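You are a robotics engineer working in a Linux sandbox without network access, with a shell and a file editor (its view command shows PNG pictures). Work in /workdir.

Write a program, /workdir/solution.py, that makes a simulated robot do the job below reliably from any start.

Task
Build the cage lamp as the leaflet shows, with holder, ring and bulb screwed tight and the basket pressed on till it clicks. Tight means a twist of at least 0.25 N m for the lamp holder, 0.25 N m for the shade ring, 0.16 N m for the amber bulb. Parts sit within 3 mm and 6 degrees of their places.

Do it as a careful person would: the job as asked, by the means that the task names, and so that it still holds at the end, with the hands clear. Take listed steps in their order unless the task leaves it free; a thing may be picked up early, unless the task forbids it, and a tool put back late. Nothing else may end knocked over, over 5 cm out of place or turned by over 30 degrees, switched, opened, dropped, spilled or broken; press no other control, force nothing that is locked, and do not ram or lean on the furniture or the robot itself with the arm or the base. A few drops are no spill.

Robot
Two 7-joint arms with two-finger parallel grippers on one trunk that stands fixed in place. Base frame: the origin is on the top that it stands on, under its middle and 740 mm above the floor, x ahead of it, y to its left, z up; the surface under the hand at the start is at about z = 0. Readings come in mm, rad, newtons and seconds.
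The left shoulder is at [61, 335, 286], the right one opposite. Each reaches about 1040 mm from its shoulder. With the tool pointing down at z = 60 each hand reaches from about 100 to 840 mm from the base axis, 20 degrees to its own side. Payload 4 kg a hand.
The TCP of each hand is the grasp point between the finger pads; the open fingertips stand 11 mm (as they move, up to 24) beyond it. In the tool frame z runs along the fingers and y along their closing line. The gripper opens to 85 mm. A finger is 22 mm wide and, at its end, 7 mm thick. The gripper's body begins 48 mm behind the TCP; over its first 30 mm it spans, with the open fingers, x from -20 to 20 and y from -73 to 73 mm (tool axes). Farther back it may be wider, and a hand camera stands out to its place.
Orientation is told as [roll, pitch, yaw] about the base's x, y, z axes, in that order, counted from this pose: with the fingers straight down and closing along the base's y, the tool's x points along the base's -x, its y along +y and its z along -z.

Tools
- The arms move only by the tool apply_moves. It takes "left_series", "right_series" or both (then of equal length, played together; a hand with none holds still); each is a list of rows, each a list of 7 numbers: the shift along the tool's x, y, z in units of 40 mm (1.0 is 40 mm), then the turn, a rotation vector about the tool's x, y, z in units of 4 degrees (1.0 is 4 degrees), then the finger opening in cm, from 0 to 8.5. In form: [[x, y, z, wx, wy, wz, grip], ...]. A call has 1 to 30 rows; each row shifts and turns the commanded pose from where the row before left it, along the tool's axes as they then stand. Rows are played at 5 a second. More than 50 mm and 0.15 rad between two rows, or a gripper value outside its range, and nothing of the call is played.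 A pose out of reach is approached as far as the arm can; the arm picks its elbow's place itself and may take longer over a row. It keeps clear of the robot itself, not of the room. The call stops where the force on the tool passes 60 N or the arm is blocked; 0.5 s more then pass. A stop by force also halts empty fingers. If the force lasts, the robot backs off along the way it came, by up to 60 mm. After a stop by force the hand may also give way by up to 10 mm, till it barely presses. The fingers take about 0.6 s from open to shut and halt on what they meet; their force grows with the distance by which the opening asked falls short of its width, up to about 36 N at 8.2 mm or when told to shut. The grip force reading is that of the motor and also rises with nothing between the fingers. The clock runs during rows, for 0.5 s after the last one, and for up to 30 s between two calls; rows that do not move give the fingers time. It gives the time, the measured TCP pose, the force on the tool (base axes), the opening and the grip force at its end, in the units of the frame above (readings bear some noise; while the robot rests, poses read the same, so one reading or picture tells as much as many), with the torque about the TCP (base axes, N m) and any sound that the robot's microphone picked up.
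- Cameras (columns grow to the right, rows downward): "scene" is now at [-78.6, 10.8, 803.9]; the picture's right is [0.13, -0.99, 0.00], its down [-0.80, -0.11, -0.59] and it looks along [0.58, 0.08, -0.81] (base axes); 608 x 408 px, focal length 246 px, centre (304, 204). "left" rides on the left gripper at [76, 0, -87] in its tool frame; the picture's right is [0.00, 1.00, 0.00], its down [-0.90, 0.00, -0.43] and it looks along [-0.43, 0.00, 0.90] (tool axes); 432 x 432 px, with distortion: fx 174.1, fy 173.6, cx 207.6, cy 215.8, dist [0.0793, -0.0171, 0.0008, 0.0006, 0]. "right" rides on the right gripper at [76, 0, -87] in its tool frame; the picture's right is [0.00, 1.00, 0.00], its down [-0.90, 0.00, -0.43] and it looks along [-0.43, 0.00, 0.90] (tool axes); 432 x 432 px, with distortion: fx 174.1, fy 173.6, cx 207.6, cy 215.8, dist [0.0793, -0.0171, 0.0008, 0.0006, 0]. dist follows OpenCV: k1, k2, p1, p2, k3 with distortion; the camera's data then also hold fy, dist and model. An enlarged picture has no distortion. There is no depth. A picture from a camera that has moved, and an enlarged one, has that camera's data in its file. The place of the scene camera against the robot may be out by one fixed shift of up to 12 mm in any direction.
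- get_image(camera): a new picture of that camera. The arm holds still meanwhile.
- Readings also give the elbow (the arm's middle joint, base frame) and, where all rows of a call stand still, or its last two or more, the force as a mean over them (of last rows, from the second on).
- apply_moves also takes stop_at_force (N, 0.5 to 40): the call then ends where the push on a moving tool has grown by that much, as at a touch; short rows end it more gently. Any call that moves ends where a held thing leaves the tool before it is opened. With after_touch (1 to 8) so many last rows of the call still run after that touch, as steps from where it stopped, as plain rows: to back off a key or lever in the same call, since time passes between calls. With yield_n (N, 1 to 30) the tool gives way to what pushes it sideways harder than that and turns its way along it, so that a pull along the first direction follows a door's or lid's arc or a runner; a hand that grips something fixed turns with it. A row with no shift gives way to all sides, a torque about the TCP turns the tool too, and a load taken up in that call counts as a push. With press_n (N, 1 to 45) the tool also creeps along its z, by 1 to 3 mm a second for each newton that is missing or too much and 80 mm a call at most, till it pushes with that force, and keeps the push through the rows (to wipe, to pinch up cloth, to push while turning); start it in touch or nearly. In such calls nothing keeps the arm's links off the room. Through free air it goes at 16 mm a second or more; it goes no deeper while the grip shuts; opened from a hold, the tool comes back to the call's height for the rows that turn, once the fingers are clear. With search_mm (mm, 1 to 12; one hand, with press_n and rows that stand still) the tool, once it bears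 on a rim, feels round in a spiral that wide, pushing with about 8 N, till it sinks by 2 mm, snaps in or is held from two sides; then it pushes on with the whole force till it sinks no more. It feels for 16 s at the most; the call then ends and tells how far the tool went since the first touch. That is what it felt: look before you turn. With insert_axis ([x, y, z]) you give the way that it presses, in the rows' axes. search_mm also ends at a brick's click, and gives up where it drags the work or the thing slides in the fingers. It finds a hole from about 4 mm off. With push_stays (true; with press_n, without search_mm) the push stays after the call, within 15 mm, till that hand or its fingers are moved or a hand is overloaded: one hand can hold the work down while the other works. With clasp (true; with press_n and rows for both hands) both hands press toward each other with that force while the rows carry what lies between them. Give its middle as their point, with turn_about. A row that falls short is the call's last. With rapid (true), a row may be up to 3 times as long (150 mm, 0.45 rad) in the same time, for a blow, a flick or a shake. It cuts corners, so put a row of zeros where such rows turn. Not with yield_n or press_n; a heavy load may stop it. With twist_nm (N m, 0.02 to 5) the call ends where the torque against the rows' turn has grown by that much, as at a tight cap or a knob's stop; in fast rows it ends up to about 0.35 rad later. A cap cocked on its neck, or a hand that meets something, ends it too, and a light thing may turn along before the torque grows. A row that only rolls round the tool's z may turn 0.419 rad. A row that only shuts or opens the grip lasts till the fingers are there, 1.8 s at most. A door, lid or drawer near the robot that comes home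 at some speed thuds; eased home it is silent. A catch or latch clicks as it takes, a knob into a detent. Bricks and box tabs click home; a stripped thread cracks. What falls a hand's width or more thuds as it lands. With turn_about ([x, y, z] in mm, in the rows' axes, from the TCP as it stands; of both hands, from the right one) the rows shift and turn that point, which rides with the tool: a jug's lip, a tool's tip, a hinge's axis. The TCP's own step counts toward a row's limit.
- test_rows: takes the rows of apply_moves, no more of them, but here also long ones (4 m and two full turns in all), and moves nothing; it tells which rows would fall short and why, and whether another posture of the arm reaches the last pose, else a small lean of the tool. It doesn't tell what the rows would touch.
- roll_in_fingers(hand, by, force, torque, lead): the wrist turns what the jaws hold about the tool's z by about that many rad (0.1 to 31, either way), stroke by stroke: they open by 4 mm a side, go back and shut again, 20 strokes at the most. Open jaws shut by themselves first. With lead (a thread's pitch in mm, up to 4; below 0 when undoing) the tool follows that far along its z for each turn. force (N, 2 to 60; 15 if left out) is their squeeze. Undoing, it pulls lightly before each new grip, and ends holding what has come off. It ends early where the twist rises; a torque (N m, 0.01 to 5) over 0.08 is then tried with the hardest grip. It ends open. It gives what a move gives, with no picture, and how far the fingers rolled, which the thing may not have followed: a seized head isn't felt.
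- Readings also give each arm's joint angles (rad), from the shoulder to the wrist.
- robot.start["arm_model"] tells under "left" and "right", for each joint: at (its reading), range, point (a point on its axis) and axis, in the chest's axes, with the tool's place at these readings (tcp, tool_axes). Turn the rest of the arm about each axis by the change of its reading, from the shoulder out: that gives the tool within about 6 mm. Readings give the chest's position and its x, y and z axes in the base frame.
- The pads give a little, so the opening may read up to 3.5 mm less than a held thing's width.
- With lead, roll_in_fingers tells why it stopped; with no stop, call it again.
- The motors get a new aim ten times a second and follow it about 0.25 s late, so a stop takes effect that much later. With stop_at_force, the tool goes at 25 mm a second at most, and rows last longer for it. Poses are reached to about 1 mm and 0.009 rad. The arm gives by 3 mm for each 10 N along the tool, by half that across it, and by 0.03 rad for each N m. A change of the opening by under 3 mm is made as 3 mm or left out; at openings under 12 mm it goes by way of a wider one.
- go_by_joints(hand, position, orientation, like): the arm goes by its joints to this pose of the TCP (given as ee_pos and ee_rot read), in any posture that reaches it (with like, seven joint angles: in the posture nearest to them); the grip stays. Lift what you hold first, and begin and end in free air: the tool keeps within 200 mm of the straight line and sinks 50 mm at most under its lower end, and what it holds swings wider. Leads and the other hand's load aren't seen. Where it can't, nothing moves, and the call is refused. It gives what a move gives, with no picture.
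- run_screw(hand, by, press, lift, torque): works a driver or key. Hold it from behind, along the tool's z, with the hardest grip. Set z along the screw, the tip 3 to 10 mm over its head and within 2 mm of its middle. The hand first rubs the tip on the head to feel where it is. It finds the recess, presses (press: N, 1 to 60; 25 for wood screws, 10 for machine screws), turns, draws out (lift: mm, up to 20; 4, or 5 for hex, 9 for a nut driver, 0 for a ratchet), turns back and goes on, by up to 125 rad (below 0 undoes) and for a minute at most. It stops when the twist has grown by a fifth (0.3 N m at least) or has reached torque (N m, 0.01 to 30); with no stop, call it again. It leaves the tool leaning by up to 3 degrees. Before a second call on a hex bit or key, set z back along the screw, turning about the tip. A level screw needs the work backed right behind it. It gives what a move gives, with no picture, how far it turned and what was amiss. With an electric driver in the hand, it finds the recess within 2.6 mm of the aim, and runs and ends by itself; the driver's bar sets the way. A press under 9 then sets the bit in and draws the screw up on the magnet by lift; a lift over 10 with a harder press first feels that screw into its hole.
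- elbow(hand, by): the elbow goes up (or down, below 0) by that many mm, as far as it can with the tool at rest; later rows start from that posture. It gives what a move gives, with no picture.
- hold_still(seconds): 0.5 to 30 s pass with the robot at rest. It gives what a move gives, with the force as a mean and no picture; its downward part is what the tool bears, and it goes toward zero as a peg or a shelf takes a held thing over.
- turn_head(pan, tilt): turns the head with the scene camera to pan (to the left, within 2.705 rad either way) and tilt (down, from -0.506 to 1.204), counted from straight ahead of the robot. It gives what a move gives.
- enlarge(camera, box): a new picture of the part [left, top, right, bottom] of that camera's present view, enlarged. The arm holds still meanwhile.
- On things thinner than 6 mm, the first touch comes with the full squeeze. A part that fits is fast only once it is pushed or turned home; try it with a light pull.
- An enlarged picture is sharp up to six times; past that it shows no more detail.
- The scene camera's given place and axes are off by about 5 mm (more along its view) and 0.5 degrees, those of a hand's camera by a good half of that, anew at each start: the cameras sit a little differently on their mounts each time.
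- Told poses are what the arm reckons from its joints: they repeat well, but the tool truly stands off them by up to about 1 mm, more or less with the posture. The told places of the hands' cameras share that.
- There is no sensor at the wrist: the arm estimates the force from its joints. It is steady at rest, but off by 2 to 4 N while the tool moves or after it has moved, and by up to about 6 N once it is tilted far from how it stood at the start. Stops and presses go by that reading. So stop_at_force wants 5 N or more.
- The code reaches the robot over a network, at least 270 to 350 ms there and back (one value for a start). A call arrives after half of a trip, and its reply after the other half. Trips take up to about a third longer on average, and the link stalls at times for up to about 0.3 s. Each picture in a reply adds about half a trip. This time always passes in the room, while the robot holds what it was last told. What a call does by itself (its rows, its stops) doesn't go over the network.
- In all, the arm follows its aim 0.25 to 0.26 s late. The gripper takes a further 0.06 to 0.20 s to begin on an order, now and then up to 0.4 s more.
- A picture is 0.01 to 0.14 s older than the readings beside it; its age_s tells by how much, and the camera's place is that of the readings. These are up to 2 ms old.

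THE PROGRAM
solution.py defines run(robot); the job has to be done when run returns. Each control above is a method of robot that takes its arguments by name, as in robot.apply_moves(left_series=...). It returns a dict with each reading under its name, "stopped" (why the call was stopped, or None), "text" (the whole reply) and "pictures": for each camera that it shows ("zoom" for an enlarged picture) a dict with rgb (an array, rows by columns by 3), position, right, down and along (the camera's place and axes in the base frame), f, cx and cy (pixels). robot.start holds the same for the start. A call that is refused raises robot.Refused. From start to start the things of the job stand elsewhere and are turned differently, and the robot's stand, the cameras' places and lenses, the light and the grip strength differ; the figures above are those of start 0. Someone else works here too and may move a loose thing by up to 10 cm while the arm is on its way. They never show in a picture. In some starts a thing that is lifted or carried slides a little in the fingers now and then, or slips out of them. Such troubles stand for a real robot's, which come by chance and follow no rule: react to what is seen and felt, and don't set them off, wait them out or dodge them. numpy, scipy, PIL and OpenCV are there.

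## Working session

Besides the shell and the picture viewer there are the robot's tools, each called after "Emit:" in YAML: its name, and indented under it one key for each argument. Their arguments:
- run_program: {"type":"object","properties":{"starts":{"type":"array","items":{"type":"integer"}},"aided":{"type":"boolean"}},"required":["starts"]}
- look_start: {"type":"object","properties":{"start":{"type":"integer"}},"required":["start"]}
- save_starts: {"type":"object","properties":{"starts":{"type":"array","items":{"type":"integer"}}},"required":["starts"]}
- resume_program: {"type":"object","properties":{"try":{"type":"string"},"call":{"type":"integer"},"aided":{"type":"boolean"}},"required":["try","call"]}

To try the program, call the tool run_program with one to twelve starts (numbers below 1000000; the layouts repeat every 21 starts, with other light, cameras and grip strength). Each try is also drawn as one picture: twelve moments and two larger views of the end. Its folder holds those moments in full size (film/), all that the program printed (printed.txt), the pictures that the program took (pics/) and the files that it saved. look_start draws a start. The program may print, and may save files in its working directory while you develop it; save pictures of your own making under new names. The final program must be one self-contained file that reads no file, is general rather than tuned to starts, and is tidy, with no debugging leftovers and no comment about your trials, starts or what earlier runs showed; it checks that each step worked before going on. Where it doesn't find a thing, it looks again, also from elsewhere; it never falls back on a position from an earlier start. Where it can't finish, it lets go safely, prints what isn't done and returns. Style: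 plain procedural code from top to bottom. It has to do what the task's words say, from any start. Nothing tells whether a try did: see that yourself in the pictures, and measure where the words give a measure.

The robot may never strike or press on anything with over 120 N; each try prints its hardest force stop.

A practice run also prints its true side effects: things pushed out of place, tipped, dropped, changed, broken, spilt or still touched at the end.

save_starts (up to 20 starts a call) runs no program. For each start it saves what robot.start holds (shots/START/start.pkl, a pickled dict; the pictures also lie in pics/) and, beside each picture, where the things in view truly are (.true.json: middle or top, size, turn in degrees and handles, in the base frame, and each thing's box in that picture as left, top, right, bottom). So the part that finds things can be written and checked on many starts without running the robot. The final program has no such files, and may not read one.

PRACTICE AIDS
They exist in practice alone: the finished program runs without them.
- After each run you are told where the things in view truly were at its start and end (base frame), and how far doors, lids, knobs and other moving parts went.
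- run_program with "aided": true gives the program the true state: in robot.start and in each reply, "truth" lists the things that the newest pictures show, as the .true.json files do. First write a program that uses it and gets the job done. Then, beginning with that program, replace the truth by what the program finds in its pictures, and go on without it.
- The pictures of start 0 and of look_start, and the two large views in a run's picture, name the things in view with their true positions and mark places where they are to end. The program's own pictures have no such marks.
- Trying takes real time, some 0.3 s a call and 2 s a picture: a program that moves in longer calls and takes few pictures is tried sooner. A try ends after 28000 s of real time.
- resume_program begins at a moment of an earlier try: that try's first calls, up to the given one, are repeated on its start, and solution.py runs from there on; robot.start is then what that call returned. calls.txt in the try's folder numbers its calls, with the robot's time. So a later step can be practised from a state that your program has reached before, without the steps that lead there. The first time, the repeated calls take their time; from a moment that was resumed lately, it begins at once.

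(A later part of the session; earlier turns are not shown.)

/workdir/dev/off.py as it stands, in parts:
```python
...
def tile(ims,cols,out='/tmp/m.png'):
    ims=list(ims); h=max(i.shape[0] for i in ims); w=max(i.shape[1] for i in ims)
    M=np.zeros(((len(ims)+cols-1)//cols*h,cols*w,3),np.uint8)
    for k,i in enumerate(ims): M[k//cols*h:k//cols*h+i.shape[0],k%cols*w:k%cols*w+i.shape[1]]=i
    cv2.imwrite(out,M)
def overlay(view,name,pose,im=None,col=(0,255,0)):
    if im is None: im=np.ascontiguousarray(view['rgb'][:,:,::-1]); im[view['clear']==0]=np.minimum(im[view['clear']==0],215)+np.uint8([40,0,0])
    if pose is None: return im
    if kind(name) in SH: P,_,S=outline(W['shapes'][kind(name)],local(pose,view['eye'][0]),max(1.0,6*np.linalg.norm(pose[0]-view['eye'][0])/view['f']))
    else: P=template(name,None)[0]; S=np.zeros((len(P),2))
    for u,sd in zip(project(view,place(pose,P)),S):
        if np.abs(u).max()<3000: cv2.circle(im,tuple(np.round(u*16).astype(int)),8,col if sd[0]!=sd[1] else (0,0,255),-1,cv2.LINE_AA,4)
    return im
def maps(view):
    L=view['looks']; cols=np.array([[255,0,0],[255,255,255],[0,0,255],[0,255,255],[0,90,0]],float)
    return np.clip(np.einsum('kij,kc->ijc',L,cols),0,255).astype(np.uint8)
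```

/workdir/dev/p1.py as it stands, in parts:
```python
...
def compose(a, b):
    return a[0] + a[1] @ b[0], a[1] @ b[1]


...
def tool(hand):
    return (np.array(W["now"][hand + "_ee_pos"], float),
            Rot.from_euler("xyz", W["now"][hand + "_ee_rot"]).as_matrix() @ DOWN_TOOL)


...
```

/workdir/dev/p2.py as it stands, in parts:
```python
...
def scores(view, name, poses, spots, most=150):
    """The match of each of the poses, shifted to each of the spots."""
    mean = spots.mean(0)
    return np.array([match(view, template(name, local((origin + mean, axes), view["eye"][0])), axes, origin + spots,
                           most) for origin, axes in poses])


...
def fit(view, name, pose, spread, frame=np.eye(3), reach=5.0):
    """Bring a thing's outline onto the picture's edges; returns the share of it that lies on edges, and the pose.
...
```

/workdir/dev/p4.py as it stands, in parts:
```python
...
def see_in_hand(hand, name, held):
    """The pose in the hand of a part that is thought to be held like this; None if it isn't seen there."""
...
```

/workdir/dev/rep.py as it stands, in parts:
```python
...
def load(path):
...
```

View /tmp/m.png

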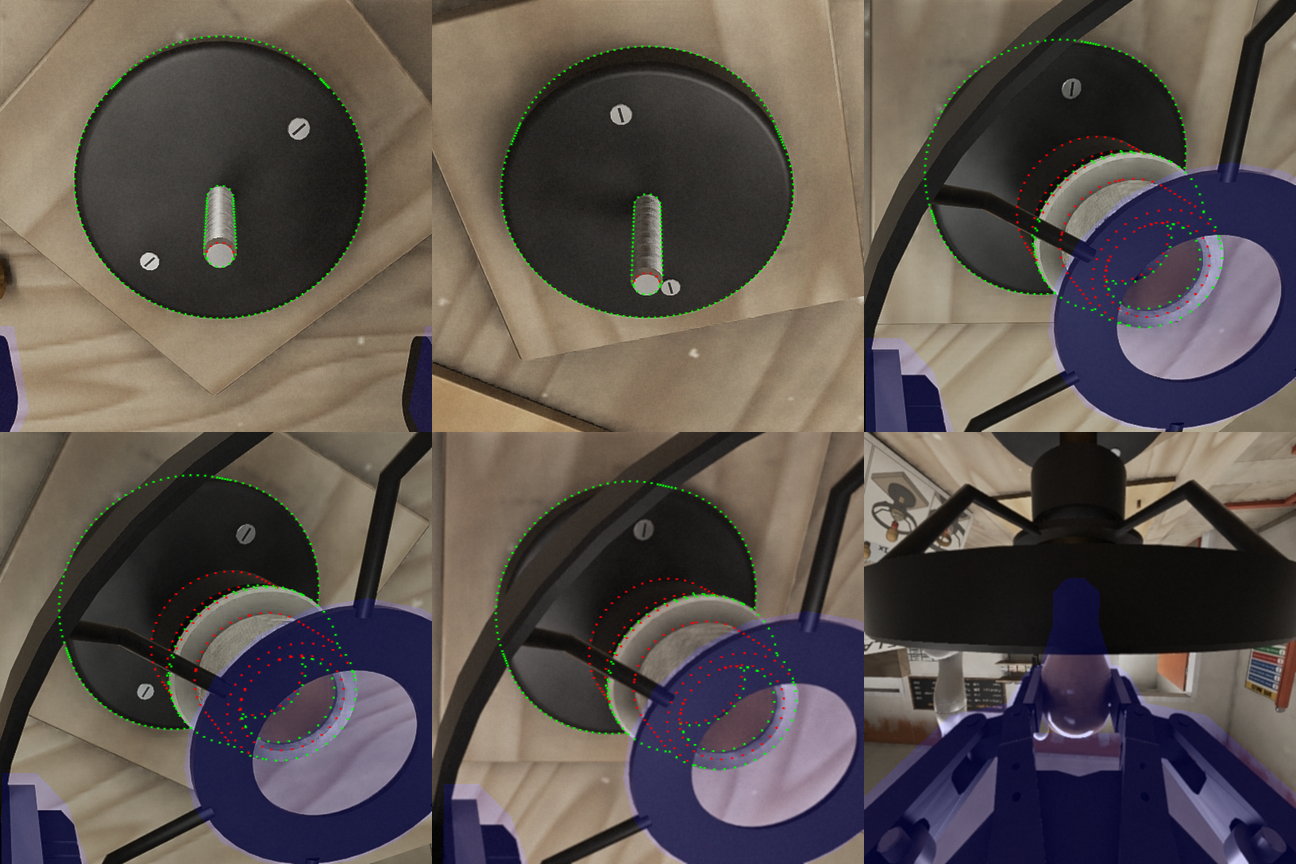

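```bash
cd /workdir; export OMP_NUM_THREADS=1 OPENBLAS_NUM_THREADS=1; grep -H "now None\|^!!" runs/017_start*/log.txt | cut -c1-200; cat > /tmp/a.py <<'E'
exec(open('/workdir/dev/rep.py').read())
ims=[];ms=[]
for f in sys.argv[1:]:
    R=load(glob.glob('/workdir/runs/'+f+'_*.pkl')[0])
    h,n,held=R['args']
    o=see_in_hand(h,n,held)
    v=VIEWS[0]; p=compose(tool(h),o or held)
    print(f,o is not None,fit(v,n,p,[2, 1.5, 0.7, 0.01, 0.015, 0],tool(h)[1])[0],scores(v,n,[p],np.zeros((1,3))))
    ims.append(overlay(v,n,p)); ms.append(maps(v))
tile(ims+ms,len(ims))
E
python3 /tmp/a.py 017_start4/R089 017_start4/R093 017_start0/R057
```

```text
runs/017_start0/log.txt:= see_in_hand left bulb R057_see_in_hand was [66.7, -0.3, 29.2] now None d0.0 world None TRUE bulb [518.0, 99.0, 230.0] y-18.0 t1
runs/017_start0/log.txt:!! locate_lamp the lamp is not where it stood
runs/017_start0/log.txt:!! put_on the lamp is not where it stood
runs/017_start0/log.txt:!! set_down the bulb slipped out of the fingers
runs/017_start0/log.txt:!! get_clear the bulb slipped out of the fingers
runs/017_start0/log.txt:!! mount the bulb slipped out of the fingers
runs/017_start1/log.txt:!! locate_lamp the lamp is not where it stood
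runs/017_start1/log.txt:!! put_on the lamp is not where it stood
runs/017_start1/log.txt:!! set_down the bulb slipped out of the fingers
runs/017_start1/log.txt:!! get_clear the bulb slipped out of the fingers
runs/017_start1/log.txt:!! mount the bulb slipped out of the fingers
runs/017_start12/log.txt:!! take the right hand has no free way
runs/017_start12/log.txt:= see_in_hand left bulb R057_see_in_hand was [-66.4, -0.2, 28.8] now None d0.0 world None TRUE bulb [360.0, -118.0, 31.0] y12.0 t90
runs/017_start12/log.txt:!! take the fingers did not get around the bulb
runs/017_start12/log.txt:!! locate_lamp the lamp is not where it stood
runs/017_start12/log.txt:!! put_on the lamp is not where it stood
runs/017_start12/log.txt:!! set_down the bulb slipped out of the fingers
runs/017_start12/log.txt:!! get_clear the bulb slipped out of the fingers
runs/017_start12/log.txt:!! mount the bulb slipped out of the fingers
runs/017_start4/log.txt:!! put_on the crown would not go on
runs/017_start4/log.txt:!! put_on the crown would not go on
runs/017_start4/log.txt:!! put_on the crown would not go on
runs/017_start4/log.txt:= see_in_hand left bulb R089_see_in_hand was [-48.6, -0.0, 59.2] now None d0.0 world None TRUE bulb [644.0, 397.0, 32.0] y32.0 t92
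runs/017_start4/log.txt:!! take the fingers did not get around the bulb
runs/017_start4/log.txt:!! locate_lamp the lamp is not where it stood
runs/017_start4/log.txt:!! put_on the lamp is not where it stood
runs/017_start4/log.txt:!! set_down the bulb slipped out of the fingers
runs/017_start4/log.txt:!! get_clear the bulb slipped out of the fingers
runs/017_start4/log.txt:!! mount the bulb slipped out of the fingers
017_start4/R089 False 0.4943938629278749 [[0.06437102]]
017_start4/R093 True 0.747269381682532 [[0.77256185]]
017_start0/R057 False 0.20720829450905692 [[0.]]
```

View /tmp/m.png

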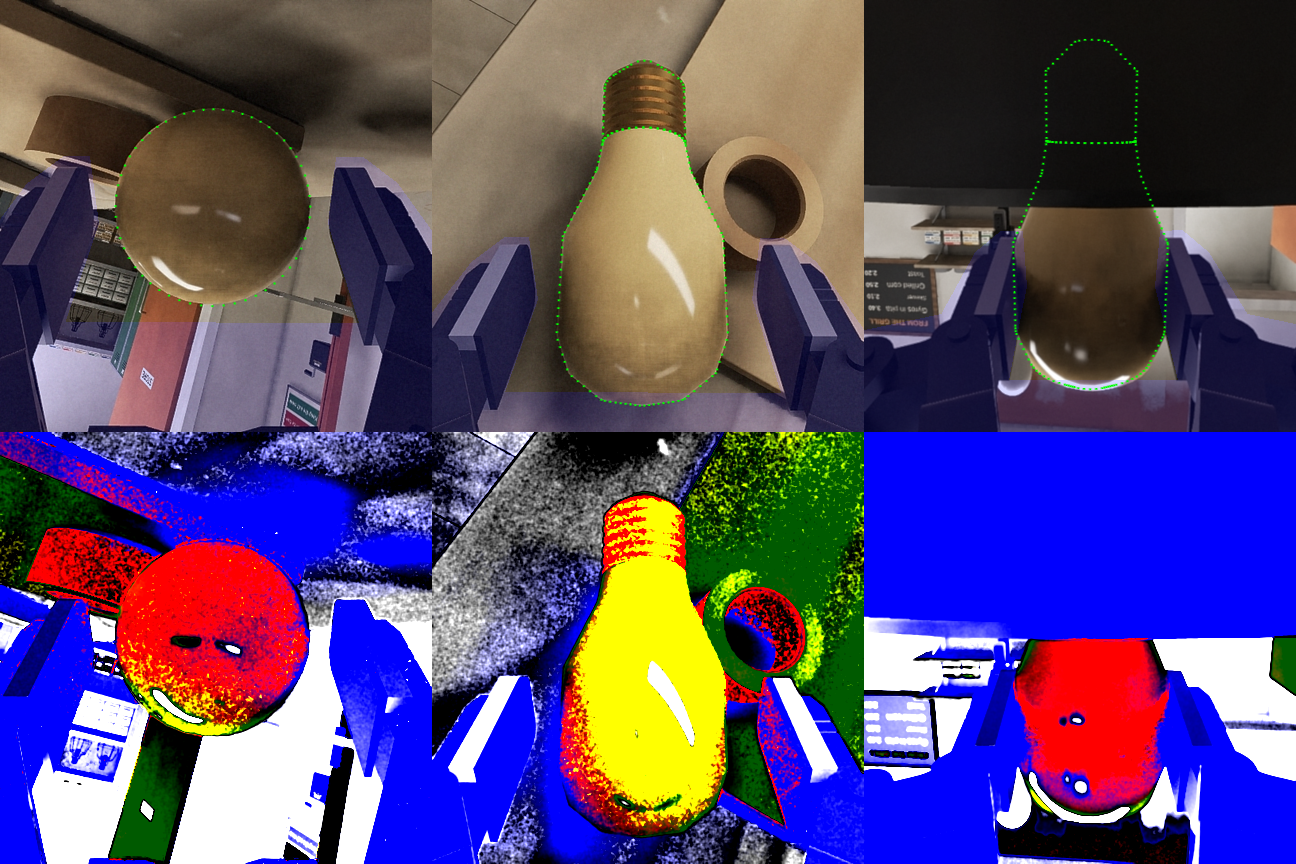

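```bash
cd /workdir; export OMP_NUM_THREADS=1 OPENBLAS_NUM_THREADS=1; cat > /tmp/a.py <<'E'
import pickle,glob,sys
for s in (0,1,4,12):
    last={}
    print('==',s)
    for f in sorted(glob.glob(f'/workdir/runs/017_start{s}/R*.pkl')):
        R=pickle.load(open(f,'rb'))
        for n in ('lamp base','cage crown','cage basket','lamp bulb board','lamp stem board'):
            t=R['truth'].get(n)
            if t:
                v=(*t['centre'],t['yaw'])
                if n not in last or max(abs(a-b) for a,b in zip(v,last[n]))>1.5:
                    if n!='cage crown' or abs(v[2]-133)<3: print('  ',f.split('/')[-1],n,v)
                    last[n]=v
E
python3 /tmp/a.py; grep -B8 -A8 "no free way" runs/017_start12/log.txt | cut -c1-220; for s in 1 4 12; do grep -A9 "> tighten" runs/017_start$s/log.txt | grep "apply" | awk '{for(i=1;i<=NF;i++) if($i=="Mz") printf "%s ",$(i+1)} END{print ""}' | fold -w 200; done
```

```text
== 0
   R001_survey_table.pkl lamp base (460.0, 22.0, 45.0, -64.0)
   R001_survey_table.pkl cage basket (450.0, 303.0, 61.0, -32.0)
   R001_survey_table.pkl lamp bulb board (512.0, 330.0, 14.0, 89.0)
   R001_survey_table.pkl lamp stem board (498.0, -242.0, 11.0, 93.0)
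   R002_locate_lamp.pkl lamp base (525.0, 89.0, 45.0, -65.0)
   R041_see_on_lamp.pkl cage crown (526.0, 91.0, 133.0, 112.0)
   R049_see_on_lamp.pkl lamp base (526.0, 90.0, 45.0, -61.0)
   R049_see_on_lamp.pkl cage crown (526.0, 91.0, 133.0, 108.0)
   R055_see_in_hand.pkl lamp base (524.0, 91.0, 45.0, -61.0)
   R057_see_in_hand.pkl lamp base (519.0, 98.0, 96.0, -53.0)
== 1
   R001_survey_table.pkl lamp base (538.0, 14.0, 45.0, -20.0)
   R001_survey_table.pkl cage basket (431.0, 319.0, 61.0, 89.0)
   R001_survey_table.pkl lamp bulb board (486.0, 318.0, 14.0, 89.0)
   R001_survey_table.pkl lamp stem board (510.0, -230.0, 11.0, 90.0)
   R034_see_on_lamp.pkl lamp base (537.0, 16.0, 45.0, -19.0)
   R040_see_on_lamp.pkl cage crown (537.0, 18.0, 133.0, -136.0)
   R041_locate.pkl cage basket (451.0, 341.0, 61.0, 88.0)
   R048_see_on_lamp.pkl cage crown (536.0, 17.0, 133.0, -134.0)
   R054_see_in_hand.pkl lamp base (536.0, 19.0, 45.0, -20.0)
   R054_see_in_hand.pkl cage crown (535.0, 20.0, 133.0, -135.0)
   R056_see_in_hand.pkl lamp base (533.0, 18.0, 94.0, -19.0)
== 4
   R001_survey_table.pkl lamp base (512.0, 31.0, 45.0, -50.0)
   R001_survey_table.pkl cage basket (437.0, 370.0, 61.0, -20.0)
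   R001_survey_table.pkl lamp bulb board (492.0, 304.0, 14.0, 87.0)
   R001_survey_table.pkl lamp stem board (505.0, -241.0, 11.0, 87.0)
   R077_see_on_lamp.pkl cage crown (514.0, 31.0, 133.0, 67.0)
   R083_see_in_hand.pkl lamp base (510.0, 33.0, 45.0, -50.0)
   R083_see_in_hand.pkl cage crown (512.0, 33.0, 133.0, 67.0)
   R099_see_in_hand.pkl lamp base (512.0, 34.0, 94.0, -49.0)
== 12
   R001_survey_table.pkl lamp base (538.0, 1.0, 45.0, 43.0)
   R001_survey_table.pkl cage basket (734.0, 312.0, 61.0, 171.0)
   R001_survey_table.pkl lamp stem board (339.0, -170.0, 11.0, 45.0)
   R002_locate_lamp.pkl lamp bulb board (715.0, 211.0, 14.0, 40.0)
   R033_see_on_lamp.pkl lamp base (537.0, 3.0, 45.0, 44.0)
   R041_see_on_lamp.pkl cage crown (537.0, 3.0, 133.0, 102.0)
   R052_see_on_lamp.pkl cage crown (537.0, 4.0, 133.0, 88.0)
   R063_see_in_hand.pkl lamp base (536.0, 1.0, 45.0, 44.0)
   R063_see_in_hand.pkl cage crown (536.0, 0.0, 133.0, 88.0)
   R065_see_in_hand.pkl lamp base (536.0, 2.0, 96.0, 49.0)
  233 t463 apply r 7 [479.0, 70.7, 251.9] [0.8, 0.1, -139.8] F [0.0, 0.7, -0.4] Mz -0.23 w 22.8 0.1   
= locate_lamp right  o[537.8, 2.3, -0.0] m[537.8, 2.3, 80.1] t0.0 h-140 TRUE lamp [537.0, 3.0, 45.0] y44.0 t0
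= see_on_lamp right crown 112 R041_see_on_lamp 0.71 o[538.0, 2.6, 113.3] m[538.0, 2.7, 134.7] t0.2 h-140 TRUE crown [537.0, 3.0, 133.0] y102.0 t0 TRUE lamp [537.0, 3.0, 45.0] y44.0 t0
> mount ring call 235
> take ring call 235
> plan_take ring call 235
= plan_take ring  right [732.1, 28.7, 31.3] z[0.07, 0.25, -0.97] w74 lean15
  236 t466 apply r 1 [479.2, 70.7, 251.4] [0.9, 0.0, -139.8] F [0.1, 0.8, -0.3] Mz -0.22 w 74.5 0.1   
!! take the right hand has no free way
> get_clear call 236
  237 t468 apply r 1 [479.1, 70.7, 251.4] [0.8, 0.0, -139.8] F [0.1, 0.8, -0.2] Mz -0.22 w 84.4 0.1   
  238 t470 apply r 7 [478.0, 72.4, 342.1] [0.8, 0.0, -139.8] F [0.0, 0.9, -1.6] Mz -0.21 w 84.4 0.1   
> take ring call 238
> plan_take ring call 238
= plan_take ring  right [732.1, 28.7, 31.3] z[0.07, 0.25, -0.97] w74 lean15
  239 t472 apply r 1 [478.2, 72.3, 341.9] [0.8, 0.0, -139.8] F [-0.1, 0.8, -1.4] Mz -0.21 w 74.5 0.0   
  240 t474 go_by r  [478.6, 72.3, 402.2] [0.8, 0.2, -141.1] F [-0.6, -0.1, 0.3] Mz -0.12 w 74.5 0.1 [0.73, 0.77, -0.19, 0.42, 0.16, 1.96, -0.13]  
0.12 0.09 0.13 0.21 0.24 0.17 0.05 -0.04 -0.02 0.02 0.3 0.1 0.02 0.17 0.23 0.02 0.04 -0.01 0.27 0.33 0.14 0.17 0.25 0.24 0.08 0.06 0.05 -0.04 0.14 0.04 0.23 0.01 0.03 0.03 0.07 0.18 0.28 0.13 -0.01 0.
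14 0.3 0.12 0.15 0.05 -0.09 0.34 0.06 0.11 0.27 -0.03 0.05 -0.02 0.04 -0.05 -0.04 0.2 0.28 0.13 0.41 0.01 0.17 0.25 0.14 -0.04 0.15 0.06 0.09 0.15 0.07 0.17 0.11 -0.01 0.07 0.28 0.16 -0.02 0.03 -0.03 
-0.14 0.21 -0.03 0.26 0.05 -0.17 0.08 0.03 -0.01 0.09 0.19 0.0 0.12 0.09 0.11 0.21 0.08 0.18 0.21 0.12 0.18 0.07 0.07 0.05 0.04 -0.07 -0.06 0.13 -0.02 -0.15 0.16 0.34 0.15 0.11 0.16 0.16 0.18 0.1 0.14
 0.15 0.31 0.14 0.15 0.11 0.32 0.37 0.19 0.05 -0.17 0.01 0.12 0.19 0.03 0.06 -0.07 -0.12 0.07 0.11 0.09 0.06 0.01 0.16 0.04 0.11 0.17 0.1 0.21 0.06 0.1 0.13 0.03 0.09 0.04 0.03 0.02 -0.06 -0.03 0.12 0
.19 0.08 0.05 0.0 -0.08 0.07 0.01 -0.01 0.4 0.51 0.16 -0.18 -0.17 
0.02 0.22 0.1 0.06 0.08 0.05 0.03 0.18 0.19 0.08 0.13 0.02 0.26 0.04 -0.01 -0.09 0.05 0.04 0.06 0.18 -0.04 0.06 0.19 -0.05 0.09 0.15 0.05 0.08 0.13 0.15 0.12 0.06 0.07 0.07 0.08 0.11 -0.01 0.28 0.21 0
.54 0.46 -0.02 0.07 -0.08 0.08 0.15 0.11 0.09 0.05 -0.01 -0.05 0.01 0.01 0.09 0.08 0.12 0.19 0.19 0.14 0.14 0.12 0.08 0.05 0.09 0.17 0.2 0.17 0.13 0.07 -0.01 -0.06 0.06 0.01 0.07 0.17 0.11 0.11 0.03 0
.08 0.07 -0.06 0.49 -0.01 -0.04 -0.25 
-0.05 0.09 -0.03 0.09 -0.03 -0.07 -0.07 0.01 -0.02 -0.06 0.02 0.17 0.05 0.08 0.03 -0.06 0.0 0.02 -0.11 -0.04 0.01 0.04 0.05 0.01 0.08 0.07 0.16 -0.11 -0.05 -0.11 -0.04 -0.17 -0.17 -0.09 0.05 -0.02 0.0
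3 0.06 -0.09 0.02 0.0 -0.02 -0.09 0.02 -0.14 -0.02 -0.01 0.08 -0.1 0.03 0.02 -0.09 -0.01 0.09 0.02 0.36 0.41 0.08 0.11 -0.1 -0.08 0.09 0.14 0.08 0.21 0.27 0.38 0.18 0.03 -0.14 -0.06 0.03 0.12 0.09 0.1
5 0.06 0.04 0.02 0.13 0.04 0.11 0.03 0.09 0.03 -0.09 0.13 -0.13 0.06 -0.05 0.05 0.06 0.02 -0.02 -0.05 0.05 -0.01 -0.02 0.08 0.04 0.09 0.0 -0.03 0.0 -0.04 0.0 -0.19 -0.09 -0.03 -0.08 0.09 0.08 -0.03 0.
1 -0.07 0.13 0.09 -0.03 0.1 0.15 0.2 0.22 0.26 0.04 0.1 0.36 0.48 -0.03 0.04 -0.07 
```

```bash
cd /workdir; sed -n '/> screw .* holder/,/> mount crown/p' runs/017_start1/log.txt | cut -c1-130 | awk '{ $2=""; $3=""; print}' | head -150
```

```text
>   holder call 113
114   r [539.6, 13.4, 214.6] [0.0, 0.0, -62.0] F [1.1, 0.1, 0.0] Mz 0.12 w 60.0 0.0 [0.52, 0.75, -0.21, 1.06, 0.14, 1.
=   R033_locate_lamp o[539.6, 13.9, -0.0] m[539.6, 13.9, 60.5] t0.0 h161 TRUE lamp [538.0, 14.0, 45.0] y-20.0 t0
116   r 3 [539.9, 14.1, 174.6] [0.0, 0.0, -62.1] F [1.5, -1.7, 0.0] Mz 0.25 w 60.0 0.0
117   r 6 [539.7, 14.1, 144.2] [0.0, 0.0, -62.1] F [-1.1, 0.4, 0.7] Mz 0.41 w 60.0 0.0
118   r 1 [539.8, 14.3, 144.7] [0.0, 0.0, -62.1] F [-1.0, 0.4, 1.0] Mz 0.42 w 50.1 0.0
119   r 4 [539.7, 13.4, 144.1] [0.0, 0.0, 27.7] F [1.3, -1.5, -0.8] Mz -0.01 w 50.1 0.1
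120   r 1 [539.2, 14.0, 144.8] [0.2, 0.0, 27.8] F [-0.1, 0.2, -0.1] Mz -0.11 w 38.1 28.4
121   r 1 [539.2, 14.0, 144.8] [0.1, 0.0, 27.7] F [-1.1, -1.0, 4.5] Mz -0.08 w 38.1 29.3
122   r 24 [539.2, 14.1, 144.7] [0.2, 0.0, 19.3] F [0.6, -0.3, 0.2] Mz 0.13 w 38.1 28.8 stopped in row 3 (right hand):
>   holder call 122
123   r 4 [539.1, 14.1, 144.7] [0.1, 0.0, 19.3] F [-1.8, -3.8, 15.3] Mz 0.12 w 38.1 28.6
124   r 3 [539.1, 14.1, 144.7] [0.2, -0.1, 16.5] F [-1.8, -3.4, 14.9] Mz 0.09 w 38.1 28.3
125   r 3 [539.1, 14.1, 144.7] [0.2, -0.2, 13.6] F [-3.3, -3.5, 14.2] Mz 0.13 w 38.1 28.7
126   r 3 [539.1, 14.1, 144.7] [0.2, -0.2, 10.9] F [-3.3, -3.6, 14.9] Mz 0.21 w 38.1 28.6
127   r 3 [539.1, 14.1, 144.7] [0.2, -0.2, 8.1] F [-2.6, -3.5, 15.6] Mz 0.24 w 38.1 28.2
128   r 3 [539.1, 14.1, 144.7] [0.2, -0.2, 5.0] F [-2.7, -3.6, 15.3] Mz 0.17 w 38.1 28.5
129   r 3 [539.1, 14.2, 144.7] [0.2, -0.2, 2.4] F [-4.1, -4.0, 15.4] Mz 0.05 w 38.1 29.1
130   r 3 [539.2, 14.2, 144.7] [0.2, -0.2, -0.3] F [-3.0, -4.1, 15.3] Mz -0.04 w 38.1 29.0
131   r 1 [539.2, 14.1, 144.6] [0.2, -0.1, -0.4] F [0.9, -1.1, -0.5] Mz -0.02 w 50.4 0.0
132   r 1 [539.2, 14.2, 144.7] [0.2, -0.1, -0.4] F [0.9, -1.1, -0.6] Mz -0.04 w 50.4 0.1
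133   r 3 [539.0, 13.6, 144.5] [0.4, -0.1, 55.7] F [0.5, -0.1, -1.0] Mz 0.06 w 50.4 0.0
134   r 1 [539.1, 14.2, 144.9] [0.3, 0.0, 55.5] F [-2.2, -1.2, 0.1] Mz -0.03 w 38.1 28.7
135   r 1 [539.1, 14.3, 144.9] [0.3, 0.0, 55.5] F [-3.0, -2.0, 4.5] Mz -0.03 w 38.1 28.8
136   r 26 [539.0, 14.3, 144.9] [0.3, 0.0, 46.0] F [-1.8, -0.6, -0.4] Mz 0.0 w 38.1 28.8 stopped in row 3 (right hand)
>   holder call 136
137   r 4 [539.0, 14.3, 144.9] [0.3, 0.0, 46.0] F [-3.7, -3.6, 15.6] Mz 0.02 w 38.1 28.3
138   r 3 [539.0, 14.3, 144.8] [0.3, -0.1, 43.3] F [-2.7, -4.1, 15.5] Mz 0.3 w 38.1 29.2
139   r 3 [539.0, 14.3, 144.8] [0.3, -0.2, 40.3] F [-3.8, -4.1, 15.1] Mz 0.1 w 38.1 28.5
140   r 3 [539.0, 14.3, 144.8] [0.2, -0.2, 37.4] F [-4.2, -4.5, 15.6] Mz 0.02 w 38.1 28.4
141   r 3 [539.0, 14.3, 144.8] [0.2, -0.2, 34.6] F [-3.3, -3.7, 15.9] Mz 0.17 w 38.1 29.0
142   r 3 [539.0, 14.3, 144.8] [0.3, -0.2, 31.7] F [-4.4, -2.9, 16.5] Mz 0.23 w 38.1 28.1
143   r 3 [539.0, 14.3, 144.8] [0.3, -0.1, 29.0] F [-5.2, -3.2, 15.9] Mz 0.02 w 38.1 28.7
144   r 3 [539.0, 14.3, 144.8] [0.3, -0.1, 26.0] F [-4.9, -3.7, 16.2] Mz 0.04 w 38.1 28.7
145   r 1 [539.0, 14.3, 144.7] [0.3, -0.1, 26.0] F [-1.2, -0.3, 0.0] Mz -0.01 w 50.1 0.1
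146   r 1 [539.5, 13.3, 144.6] [0.0, 0.1, 26.0] F [-0.4, -1.3, -0.8] Mz 0.24 w 50.1 0.1
147   r 2 [539.6, 14.1, 144.5] [0.0, -0.1, 59.0] F [-0.1, -0.1, -1.2] Mz 0.06 w 50.1 0.1
148   r 1 [538.8, 14.4, 144.9] [0.1, -0.1, 58.9] F [-2.6, 1.7, -1.3] Mz 0.07 w 38.1 28.8
149   r 1 [538.8, 14.3, 144.9] [0.1, -0.1, 59.0] F [-3.3, 1.0, 3.3] Mz 0.08 w 38.1 29.3
150   r 27 [538.7, 14.4, 144.8] [0.1, -0.1, 36.7] F [-1.2, -1.2, -0.5] Mz 0.24 w 38.1 29.1 stopped in row 3 (right han
>   holder call 150
151   r 4 [538.7, 14.4, 144.8] [0.1, -0.1, 36.6] F [-3.3, -4.2, 15.2] Mz 0.27 w 38.1 28.3
152   r 3 [538.7, 14.4, 144.8] [0.1, -0.1, 33.9] F [-2.2, -5.2, 15.3] Mz 0.33 w 38.1 29.0
153   r 3 [538.7, 14.4, 144.8] [0.1, -0.2, 31.1] F [-2.6, -4.5, 15.5] Mz 0.14 w 38.1 29.2
154   r 3 [538.7, 14.4, 144.8] [0.1, -0.2, 28.4] F [-3.1, -3.9, 15.9] Mz 0.17 w 38.1 28.5
155   r 3 [538.7, 14.4, 144.7] [0.1, -0.2, 25.3] F [-3.8, -3.3, 14.3] Mz 0.25 w 38.1 28.5
156   r 3 [538.7, 14.4, 144.7] [0.1, -0.3, 22.6] F [-3.7, -3.4, 14.8] Mz 0.24 w 38.1 29.1
157   r 3 [538.7, 14.4, 144.7] [0.2, -0.3, 19.8] F [-4.3, -4.4, 15.9] Mz 0.08 w 38.1 28.9
158   r 3 [538.7, 14.4, 144.7] [0.2, -0.3, 16.7] F [-4.8, -4.0, 15.2] Mz 0.06 w 38.1 28.7
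159   r 1 [538.7, 14.4, 144.7] [0.2, -0.3, 16.7] F [-1.2, -1.0, -0.2] Mz 0.05 w 50.1 0.1
160   r 1 [539.7, 14.4, 144.8] [0.2, -0.3, 16.7] F [-1.4, -0.8, -0.9] Mz 0.08 w 50.1 0.1
161   r 2 [539.9, 13.7, 144.8] [0.2, 0.1, 59.5] F [-1.1, -1.1, -0.1] Mz 0.01 w 50.1 0.0
162   r 1 [538.6, 14.6, 145.0] [0.3, -0.1, 59.3] F [-3.9, 0.9, 0.3] Mz 0.0 w 38.7 28.8
163   r 1 [538.6, 14.6, 145.0] [0.3, -0.1, 59.3] F [-4.8, 0.1, 4.8] Mz -0.01 w 38.7 27.7
164   r 27 [538.6, 14.6, 145.0] [0.3, 0.2, 31.7] F [-2.5, -1.3, -2.2] Mz -0.01 w 38.7 29.3 stopped in row 4 (right han
>   holder call 164
165   r 4 [538.6, 14.7, 144.9] [0.2, 0.0, 31.7] F [-5.2, -4.8, 13.6] Mz -0.04 w 38.7 29.1
166   r 3 [538.5, 14.6, 144.9] [0.2, -0.2, 29.0] F [-5.0, -4.9, 14.8] Mz 0.14 w 38.7 28.1
167   r 3 [538.5, 14.6, 144.8] [0.2, -0.3, 26.0] F [-4.8, -3.5, 15.2] Mz 0.04 w 38.7 28.3
168   r 3 [538.6, 14.7, 144.8] [0.3, -0.1, 23.0] F [-5.4, -3.2, 15.5] Mz 0.23 w 38.7 28.8
169   r 3 [538.6, 14.7, 144.8] [0.3, -0.1, 20.1] F [-5.3, -4.0, 14.9] Mz 0.01 w 38.7 28.8
170   r 3 [538.6, 14.7, 144.7] [0.3, -0.1, 17.3] F [-5.3, -2.6, 15.2] Mz 0.03 w 38.7 28.6
171   r 1 [538.6, 14.7, 144.6] [0.3, -0.1, 17.2] F [-2.1, 0.5, -0.9] Mz 0.03 w 50.1 0.0
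172   r 1 [539.7, 13.5, 144.6] [0.3, 0.0, 17.3] F [-1.4, 0.1, -1.3] Mz 0.07 w 50.1 0.0
173   r 2 [539.8, 13.8, 144.7] [0.1, -0.1, 59.2] F [-1.6, -1.7, -1.5] Mz 0.18 w 50.1 0.0
174   r 1 [538.6, 14.7, 145.3] [0.2, -0.3, 59.4] F [-3.5, -0.3, 0.1] Mz 0.02 w 38.4 29.4
175   r 1 [538.6, 14.8, 145.3] [0.2, -0.2, 59.4] F [-3.3, -1.4, 2.8] Mz 0.02 w 38.4 28.8
176   r 27 [538.6, 14.8, 145.3] [0.3, -0.1, 35.6] F [-1.0, -0.5, -0.6] Mz 0.27 w 38.4 28.4 stopped in row 4 (right han
>   holder call 176
177   r 4 [538.5, 14.8, 145.2] [0.2, -0.2, 35.6] F [-3.4, -3.6, 14.9] Mz 0.28 w 38.4 28.8
178   r 3 [538.6, 14.8, 145.2] [0.3, -0.2, 32.7] F [-2.4, -5.1, 15.2] Mz 0.13 w 38.4 29.0
179   r 3 [538.5, 14.8, 145.2] [0.2, -0.4, 29.6] F [-1.6, -4.2, 16.8] Mz -0.01 w 38.1 28.5
180   r 3 [538.6, 14.8, 145.1] [0.3, -0.3, 27.2] F [-1.9, -4.1, 16.4] Mz 0.14 w 38.1 28.5
181   r 3 [538.6, 14.9, 145.1] [0.3, -0.3, 24.3] F [-2.5, -4.6, 15.8] Mz 0.3 w 38.1 28.3
182   r 3 [538.6, 14.9, 145.1] [0.3, -0.2, 21.2] F [-2.9, -4.7, 14.7] Mz 0.12 w 38.1 29.0
183   r 3 [538.6, 14.9, 145.1] [0.3, -0.1, 18.2] F [-2.5, -5.9, 13.4] Mz 0.15 w 38.1 29.1
184   r 3 [538.7, 14.9, 145.0] [0.4, -0.1, 15.4] F [-3.5, -5.7, 13.4] Mz 0.05 w 38.1 28.8
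185   r 3 [538.7, 14.9, 145.0] [0.4, -0.1, 12.5] F [-3.2, -5.9, 14.0] Mz -0.09 w 38.1 28.9
186   r 1 [538.6, 14.9, 144.9] [0.4, -0.1, 12.5] F [0.1, -2.8, -1.5] Mz -0.13 w 50.4 0.1
187   r 1 [539.4, 14.0, 144.9] [-0.1, 0.1, 12.5] F [-0.2, -2.6, -1.6] Mz 0.06 w 50.4 0.0
188   r 3 [539.4, 14.0, 144.7] [0.1, -0.1, 59.5] F [-1.5, -1.7, 0.1] Mz 0.23 w 50.4 0.0
189   r 1 [537.9, 14.8, 144.7] [0.1, 0.0, 59.6] F [-4.2, 0.2, -0.2] Mz 0.19 w 38.7 29.3
190   r 1 [537.9, 14.8, 144.7] [0.1, 0.0, 59.6] F [-4.8, -0.7, 4.8] Mz 0.18 w 38.7 29.0
191   r 27 [538.8, 14.7, 144.0] [-0.1, -0.1, 134.6] F [-2.7, -0.2, 3.2] Mz 0.23 w 38.7 28.8
192   r 1 [538.8, 14.7, 143.9] [-0.1, -0.1, 134.6] F [-0.3, -0.9, -0.3] Mz 0.24 w 50.1 0.0
193   r 1 [539.8, 14.2, 145.2] [-0.2, -0.1, 134.6] F [-0.3, -1.2, -0.2] Mz -0.01 w 50.1 0.0
194   r 12 [539.7, 13.5, 145.9] [0.3, 0.2, 48.3] F [0.8, -0.6, -0.4] Mz 0.02 w 50.1 0.0
195   r 1 [538.2, 15.2, 146.2] [0.2, 0.1, 48.4] F [-1.8, 1.4, 1.1] Mz 0.01 w 38.7 28.4
196   r 1 [538.2, 15.2, 146.2] [0.2, 0.0, 48.4] F [-2.7, 0.6, 5.8] Mz 0.03 w 38.7 28.8
197   r 26 [538.2, 15.3, 146.1] [0.3, 0.2, -0.1] F [-3.2, 0.3, 0.1] Mz 0.3 w 38.7 28.3 stopped in row 6 (right hand):
>   holder call 197
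198   r 4 [538.2, 15.4, 146.0] [0.2, 0.1, -0.1] F [-5.2, -3.4, 15.0] Mz 0.34 w 38.7 28.8
199   r 3 [538.2, 15.4, 146.0] [0.2, 0.1, -3.0] F [-5.0, -3.9, 15.3] Mz 0.06 w 38.7 28.4
200   r 3 [538.1, 15.4, 146.0] [0.3, -0.1, -5.7] F [-4.6, -4.8, 15.4] Mz 0.11 w 38.7 28.9
201   r 3 [538.1, 15.4, 145.9] [0.3, -0.1, -8.6] F [-4.5, -6.1, 15.6] Mz 0.27 w 38.7 28.9
202   r 3 [538.1, 15.4, 145.9] [0.3, -0.1, -11.7] F [-4.2, -5.3, 15.7] Mz -0.03 w 38.7 28.8
203   r 3 [538.2, 15.4, 145.9] [0.3, 0.2, -14.3] F [-4.6, -5.2, 15.0] Mz 0.05 w 38.7 28.6
204   r 1 [538.2, 15.4, 145.8] [0.3, 0.2, -14.3] F [-0.7, -1.9, -0.5] Mz -0.02 w 50.1 0.1
205   r 1 [539.8, 14.3, 144.6] [-0.2, 0.1, -14.3] F [-1.0, -1.2, -1.5] Mz 0.04 w 50.1 0.1
206   r 4 [539.7, 14.1, 144.6] [0.2, 0.0, 59.4] F [-1.2, -0.8, -1.0] Mz -0.05 w 50.1 0.1
207   r 1 [538.0, 15.1, 145.4] [0.2, 0.1, 59.5] F [-3.8, -2.0, 1.4] Mz 0.02 w 37.5 29.2
208   r 1 [538.0, 15.1, 145.4] [0.2, 0.1, 59.5] F [-4.5, -2.7, 6.1] Mz 0.01 w 37.5 29.3
209   r 27 [537.8, 15.2, 145.4] [0.2, 0.1, 33.1] F [-0.8, -0.5, -0.7] Mz -0.08 w 37.5 28.9 stopped in row 3 (right han
>   holder call 209
210   r 4 [537.8, 15.2, 145.3] [0.2, 0.1, 33.1] F [-3.1, -3.6, 14.8] Mz -0.04 w 37.5 28.6
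211   r 3 [537.8, 15.2, 145.3] [0.3, 0.0, 30.2] F [-2.7, -3.7, 14.6] Mz 0.2 w 37.5 28.8
212   r 3 [537.7, 15.3, 145.3] [0.3, -0.1, 27.1] F [-2.4, -4.1, 14.8] Mz 0.28 w 37.5 28.5
213   r 3 [537.7, 15.3, 145.3] [0.3, -0.2, 24.7] F [-2.6, -4.5, 15.7] Mz 0.13 w 37.5 28.9
214   r 3 [537.7, 15.3, 145.3] [0.3, -0.2, 21.7] F [-2.7, -5.5, 14.7] Mz 0.41 w 37.5 28.6
215   r 3 [537.7, 15.3, 145.3] [0.3, -0.1, 18.9] F [-1.8, -5.7, 15.2] Mz 0.01 w 37.5 28.8
216   r 3 [537.7, 15.4, 145.2] [0.3, -0.1, 15.8] F [-1.3, -5.3, 14.3] Mz 0.17 w 37.5 29.2
217   r 3 [537.7, 15.4, 145.2] [0.3, -0.2, 12.9] F [-1.5, -5.7, 15.1] Mz 0.25 w 37.5 29.5
218   r 3 [537.7, 15.4, 145.2] [0.3, -0.1, 10.4] F [-2.0, -5.7, 14.7] Mz 0.14 w 37.5 28.3
219   r 3 [537.7, 15.5, 145.2] [0.3, -0.1, 7.3] F [-1.2, -4.2, 14.3] Mz 0.09 w 37.5 29.3
220   r 3 [537.7, 15.5, 145.2] [0.3, -0.1, 4.2] F [-2.6, -4.0, 15.0] Mz 0.31 w 37.5 28.9
221   r 3 [537.8, 15.5, 145.2] [0.3, 0.0, 1.8] F [-2.1, -4.3, 16.1] Mz 0.29 w 37.5 28.8
222   r 3 [537.8, 15.6, 145.1] [0.4, 0.0, -1.3] F [-2.4, -4.3, 15.5] Mz -0.03 w 37.5 29.0
223   r 3 [537.8, 15.6, 145.1] [0.4, 0.1, -4.1] F [-2.9, -4.0, 14.9] Mz -0.02 w 37.5 28.5
224   r 1 [537.7, 15.5, 145.0] [0.4, 0.1, -4.1] F [-0.3, -1.2, -0.4] Mz -0.05 w 50.1 0.0
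225   r 1 [539.8, 13.6, 144.8] [-0.1, 0.1, -4.1] F [-0.9, -0.8, -1.0] Mz 0.03 w 50.1 0.0
226   r 3 [539.7, 13.7, 144.4] [0.3, 0.0, 59.9] F [1.0, 0.4, -1.2] Mz -0.01 w 50.1 0.0
227   r 1 [537.8, 14.7, 145.2] [0.3, -0.2, 60.1] F [-2.4, -0.2, 1.2] Mz -0.04 w 38.4 28.4
228   r 1 [537.8, 14.6, 145.2] [0.3, -0.2, 60.1] F [-2.5, -0.7, 4.2] Mz -0.02 w 38.4 29.5
229   r 27 [537.7, 14.8, 145.2] [0.2, -0.1, 50.7] F [0.0, -2.8, -0.7] Mz -0.03 w 38.4 28.0 stopped in row 3 (right han
>   holder call 229
230   r 4 [537.7, 14.8, 145.1] [0.2, -0.2, 50.6] F [-2.5, -5.6, 14.9] Mz -0.04 w 38.4 28.7
231   r 3 [537.7, 14.9, 145.0] [0.1, -0.3, 47.8] F [-2.5, -5.0, 15.5] Mz 0.15 w 38.1 28.4
232   r 3 [537.7, 14.9, 145.0] [0.1, -0.3, 45.1] F [-2.6, -5.1, 15.5] Mz 0.06 w 38.1 29.0
233   r 3 [537.7, 14.9, 145.0] [0.2, -0.2, 42.4] F [-3.4, -5.3, 16.1] Mz 0.09 w 38.1 28.7
234   r 3 [537.7, 15.0, 144.9] [0.2, -0.2, 39.3] F [-3.0, -4.6, 16.3] Mz 0.15 w 38.1 29.2
235   r 3 [537.7, 15.1, 144.8] [0.1, -0.3, 36.5] F [-3.5, -5.6, 16.6] Mz 0.07 w 38.1 28.4
236   r 3 [537.7, 15.1, 144.8] [0.2, -0.1, 33.8] F [-3.5, -5.0, 15.3] Mz 0.17 w 38.1 28.6
237   r 3 [537.7, 15.2, 144.7] [0.1, -0.2, 30.9] F [-3.4, -5.3, 15.1] Mz 0.11 w 38.1 28.8
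238   r 3 [537.8, 15.2, 144.7] [0.2, -0.1, 27.8] F [-3.3, -5.8, 15.4] Mz -0.01 w 38.1 28.9
239   r 3 [538.0, 15.6, 144.6] [0.1, -0.2, 24.8] F [-2.5, -5.8, 13.1] Mz 0.21 w 38.1 28.7
240   r 3 [538.1, 15.6, 144.5] [0.1, 0.0, 22.1] F [-1.5, -4.9, 13.7] Mz 0.02 w 38.1 28.5
241   r 3 [538.1, 15.7, 144.5] [0.1, 0.1, 19.3] F [-2.1, -4.6, 14.2] Mz 0.1 w 38.1 28.8
242   r 1 [538.1, 15.6, 144.4] [0.1, 0.1, 19.3] F [0.2, -2.0, 0.3] Mz 0.11 w 50.4 0.2
243   r 1 [539.2, 14.2, 144.4] [0.1, 0.1, 19.3] F [-0.4, -1.8, 0.3] Mz 0.11 w 50.4 0.1
244   r 2 [539.5, 14.1, 144.2] [0.3, 0.1, 61.1] F [-0.2, -1.1, 0.2] Mz 0.13 w 50.4 0.1
245   r 1 [538.1, 15.2, 145.0] [0.3, 0.2, 60.9] F [-4.0, -0.7, 0.6] Mz 0.08 w 38.7 28.3
246   r 1 [538.1, 15.1, 145.0] [0.3, 0.2, 60.9] F [-4.8, -1.7, 5.1] Mz 0.06 w 38.7 28.4
247   r 27 [538.0, 15.1, 144.9] [0.3, 0.0, 55.1] F [-0.7, -1.5, -1.4] Mz 0.05 w 38.7 28.4 stopped in row 2 (right hand
>   holder call 247
248   r 4 [538.0, 15.1, 144.9] [0.2, 0.0, 55.0] F [-3.4, -4.0, 14.2] Mz 0.07 w 38.7 28.5
249   r 3 [538.0, 15.1, 144.9] [0.2, -0.1, 52.4] F [-3.9, -3.5, 14.8] Mz 0.28 w 38.7 28.7
250   r 3 [538.0, 15.3, 144.8] [0.1, 0.1, 49.6] F [-3.7, -4.2, 14.3] Mz 0.16 w 38.7 28.9
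251   r 3 [538.0, 15.3, 144.7] [0.1, 0.1, 46.7] F [-3.9, -4.7, 14.5] Mz -0.02 w 38.7 28.8
252   r 3 [537.9, 15.3, 144.6] [0.2, 0.0, 43.8] F [-4.2, -4.0, 14.6] Mz 0.03 w 38.7 28.6
253   r 1 [537.9, 15.3, 144.5] [0.2, 0.0, 43.8] F [-1.1, -1.0, -1.0] Mz -0.03 w 50.4 0.0
```

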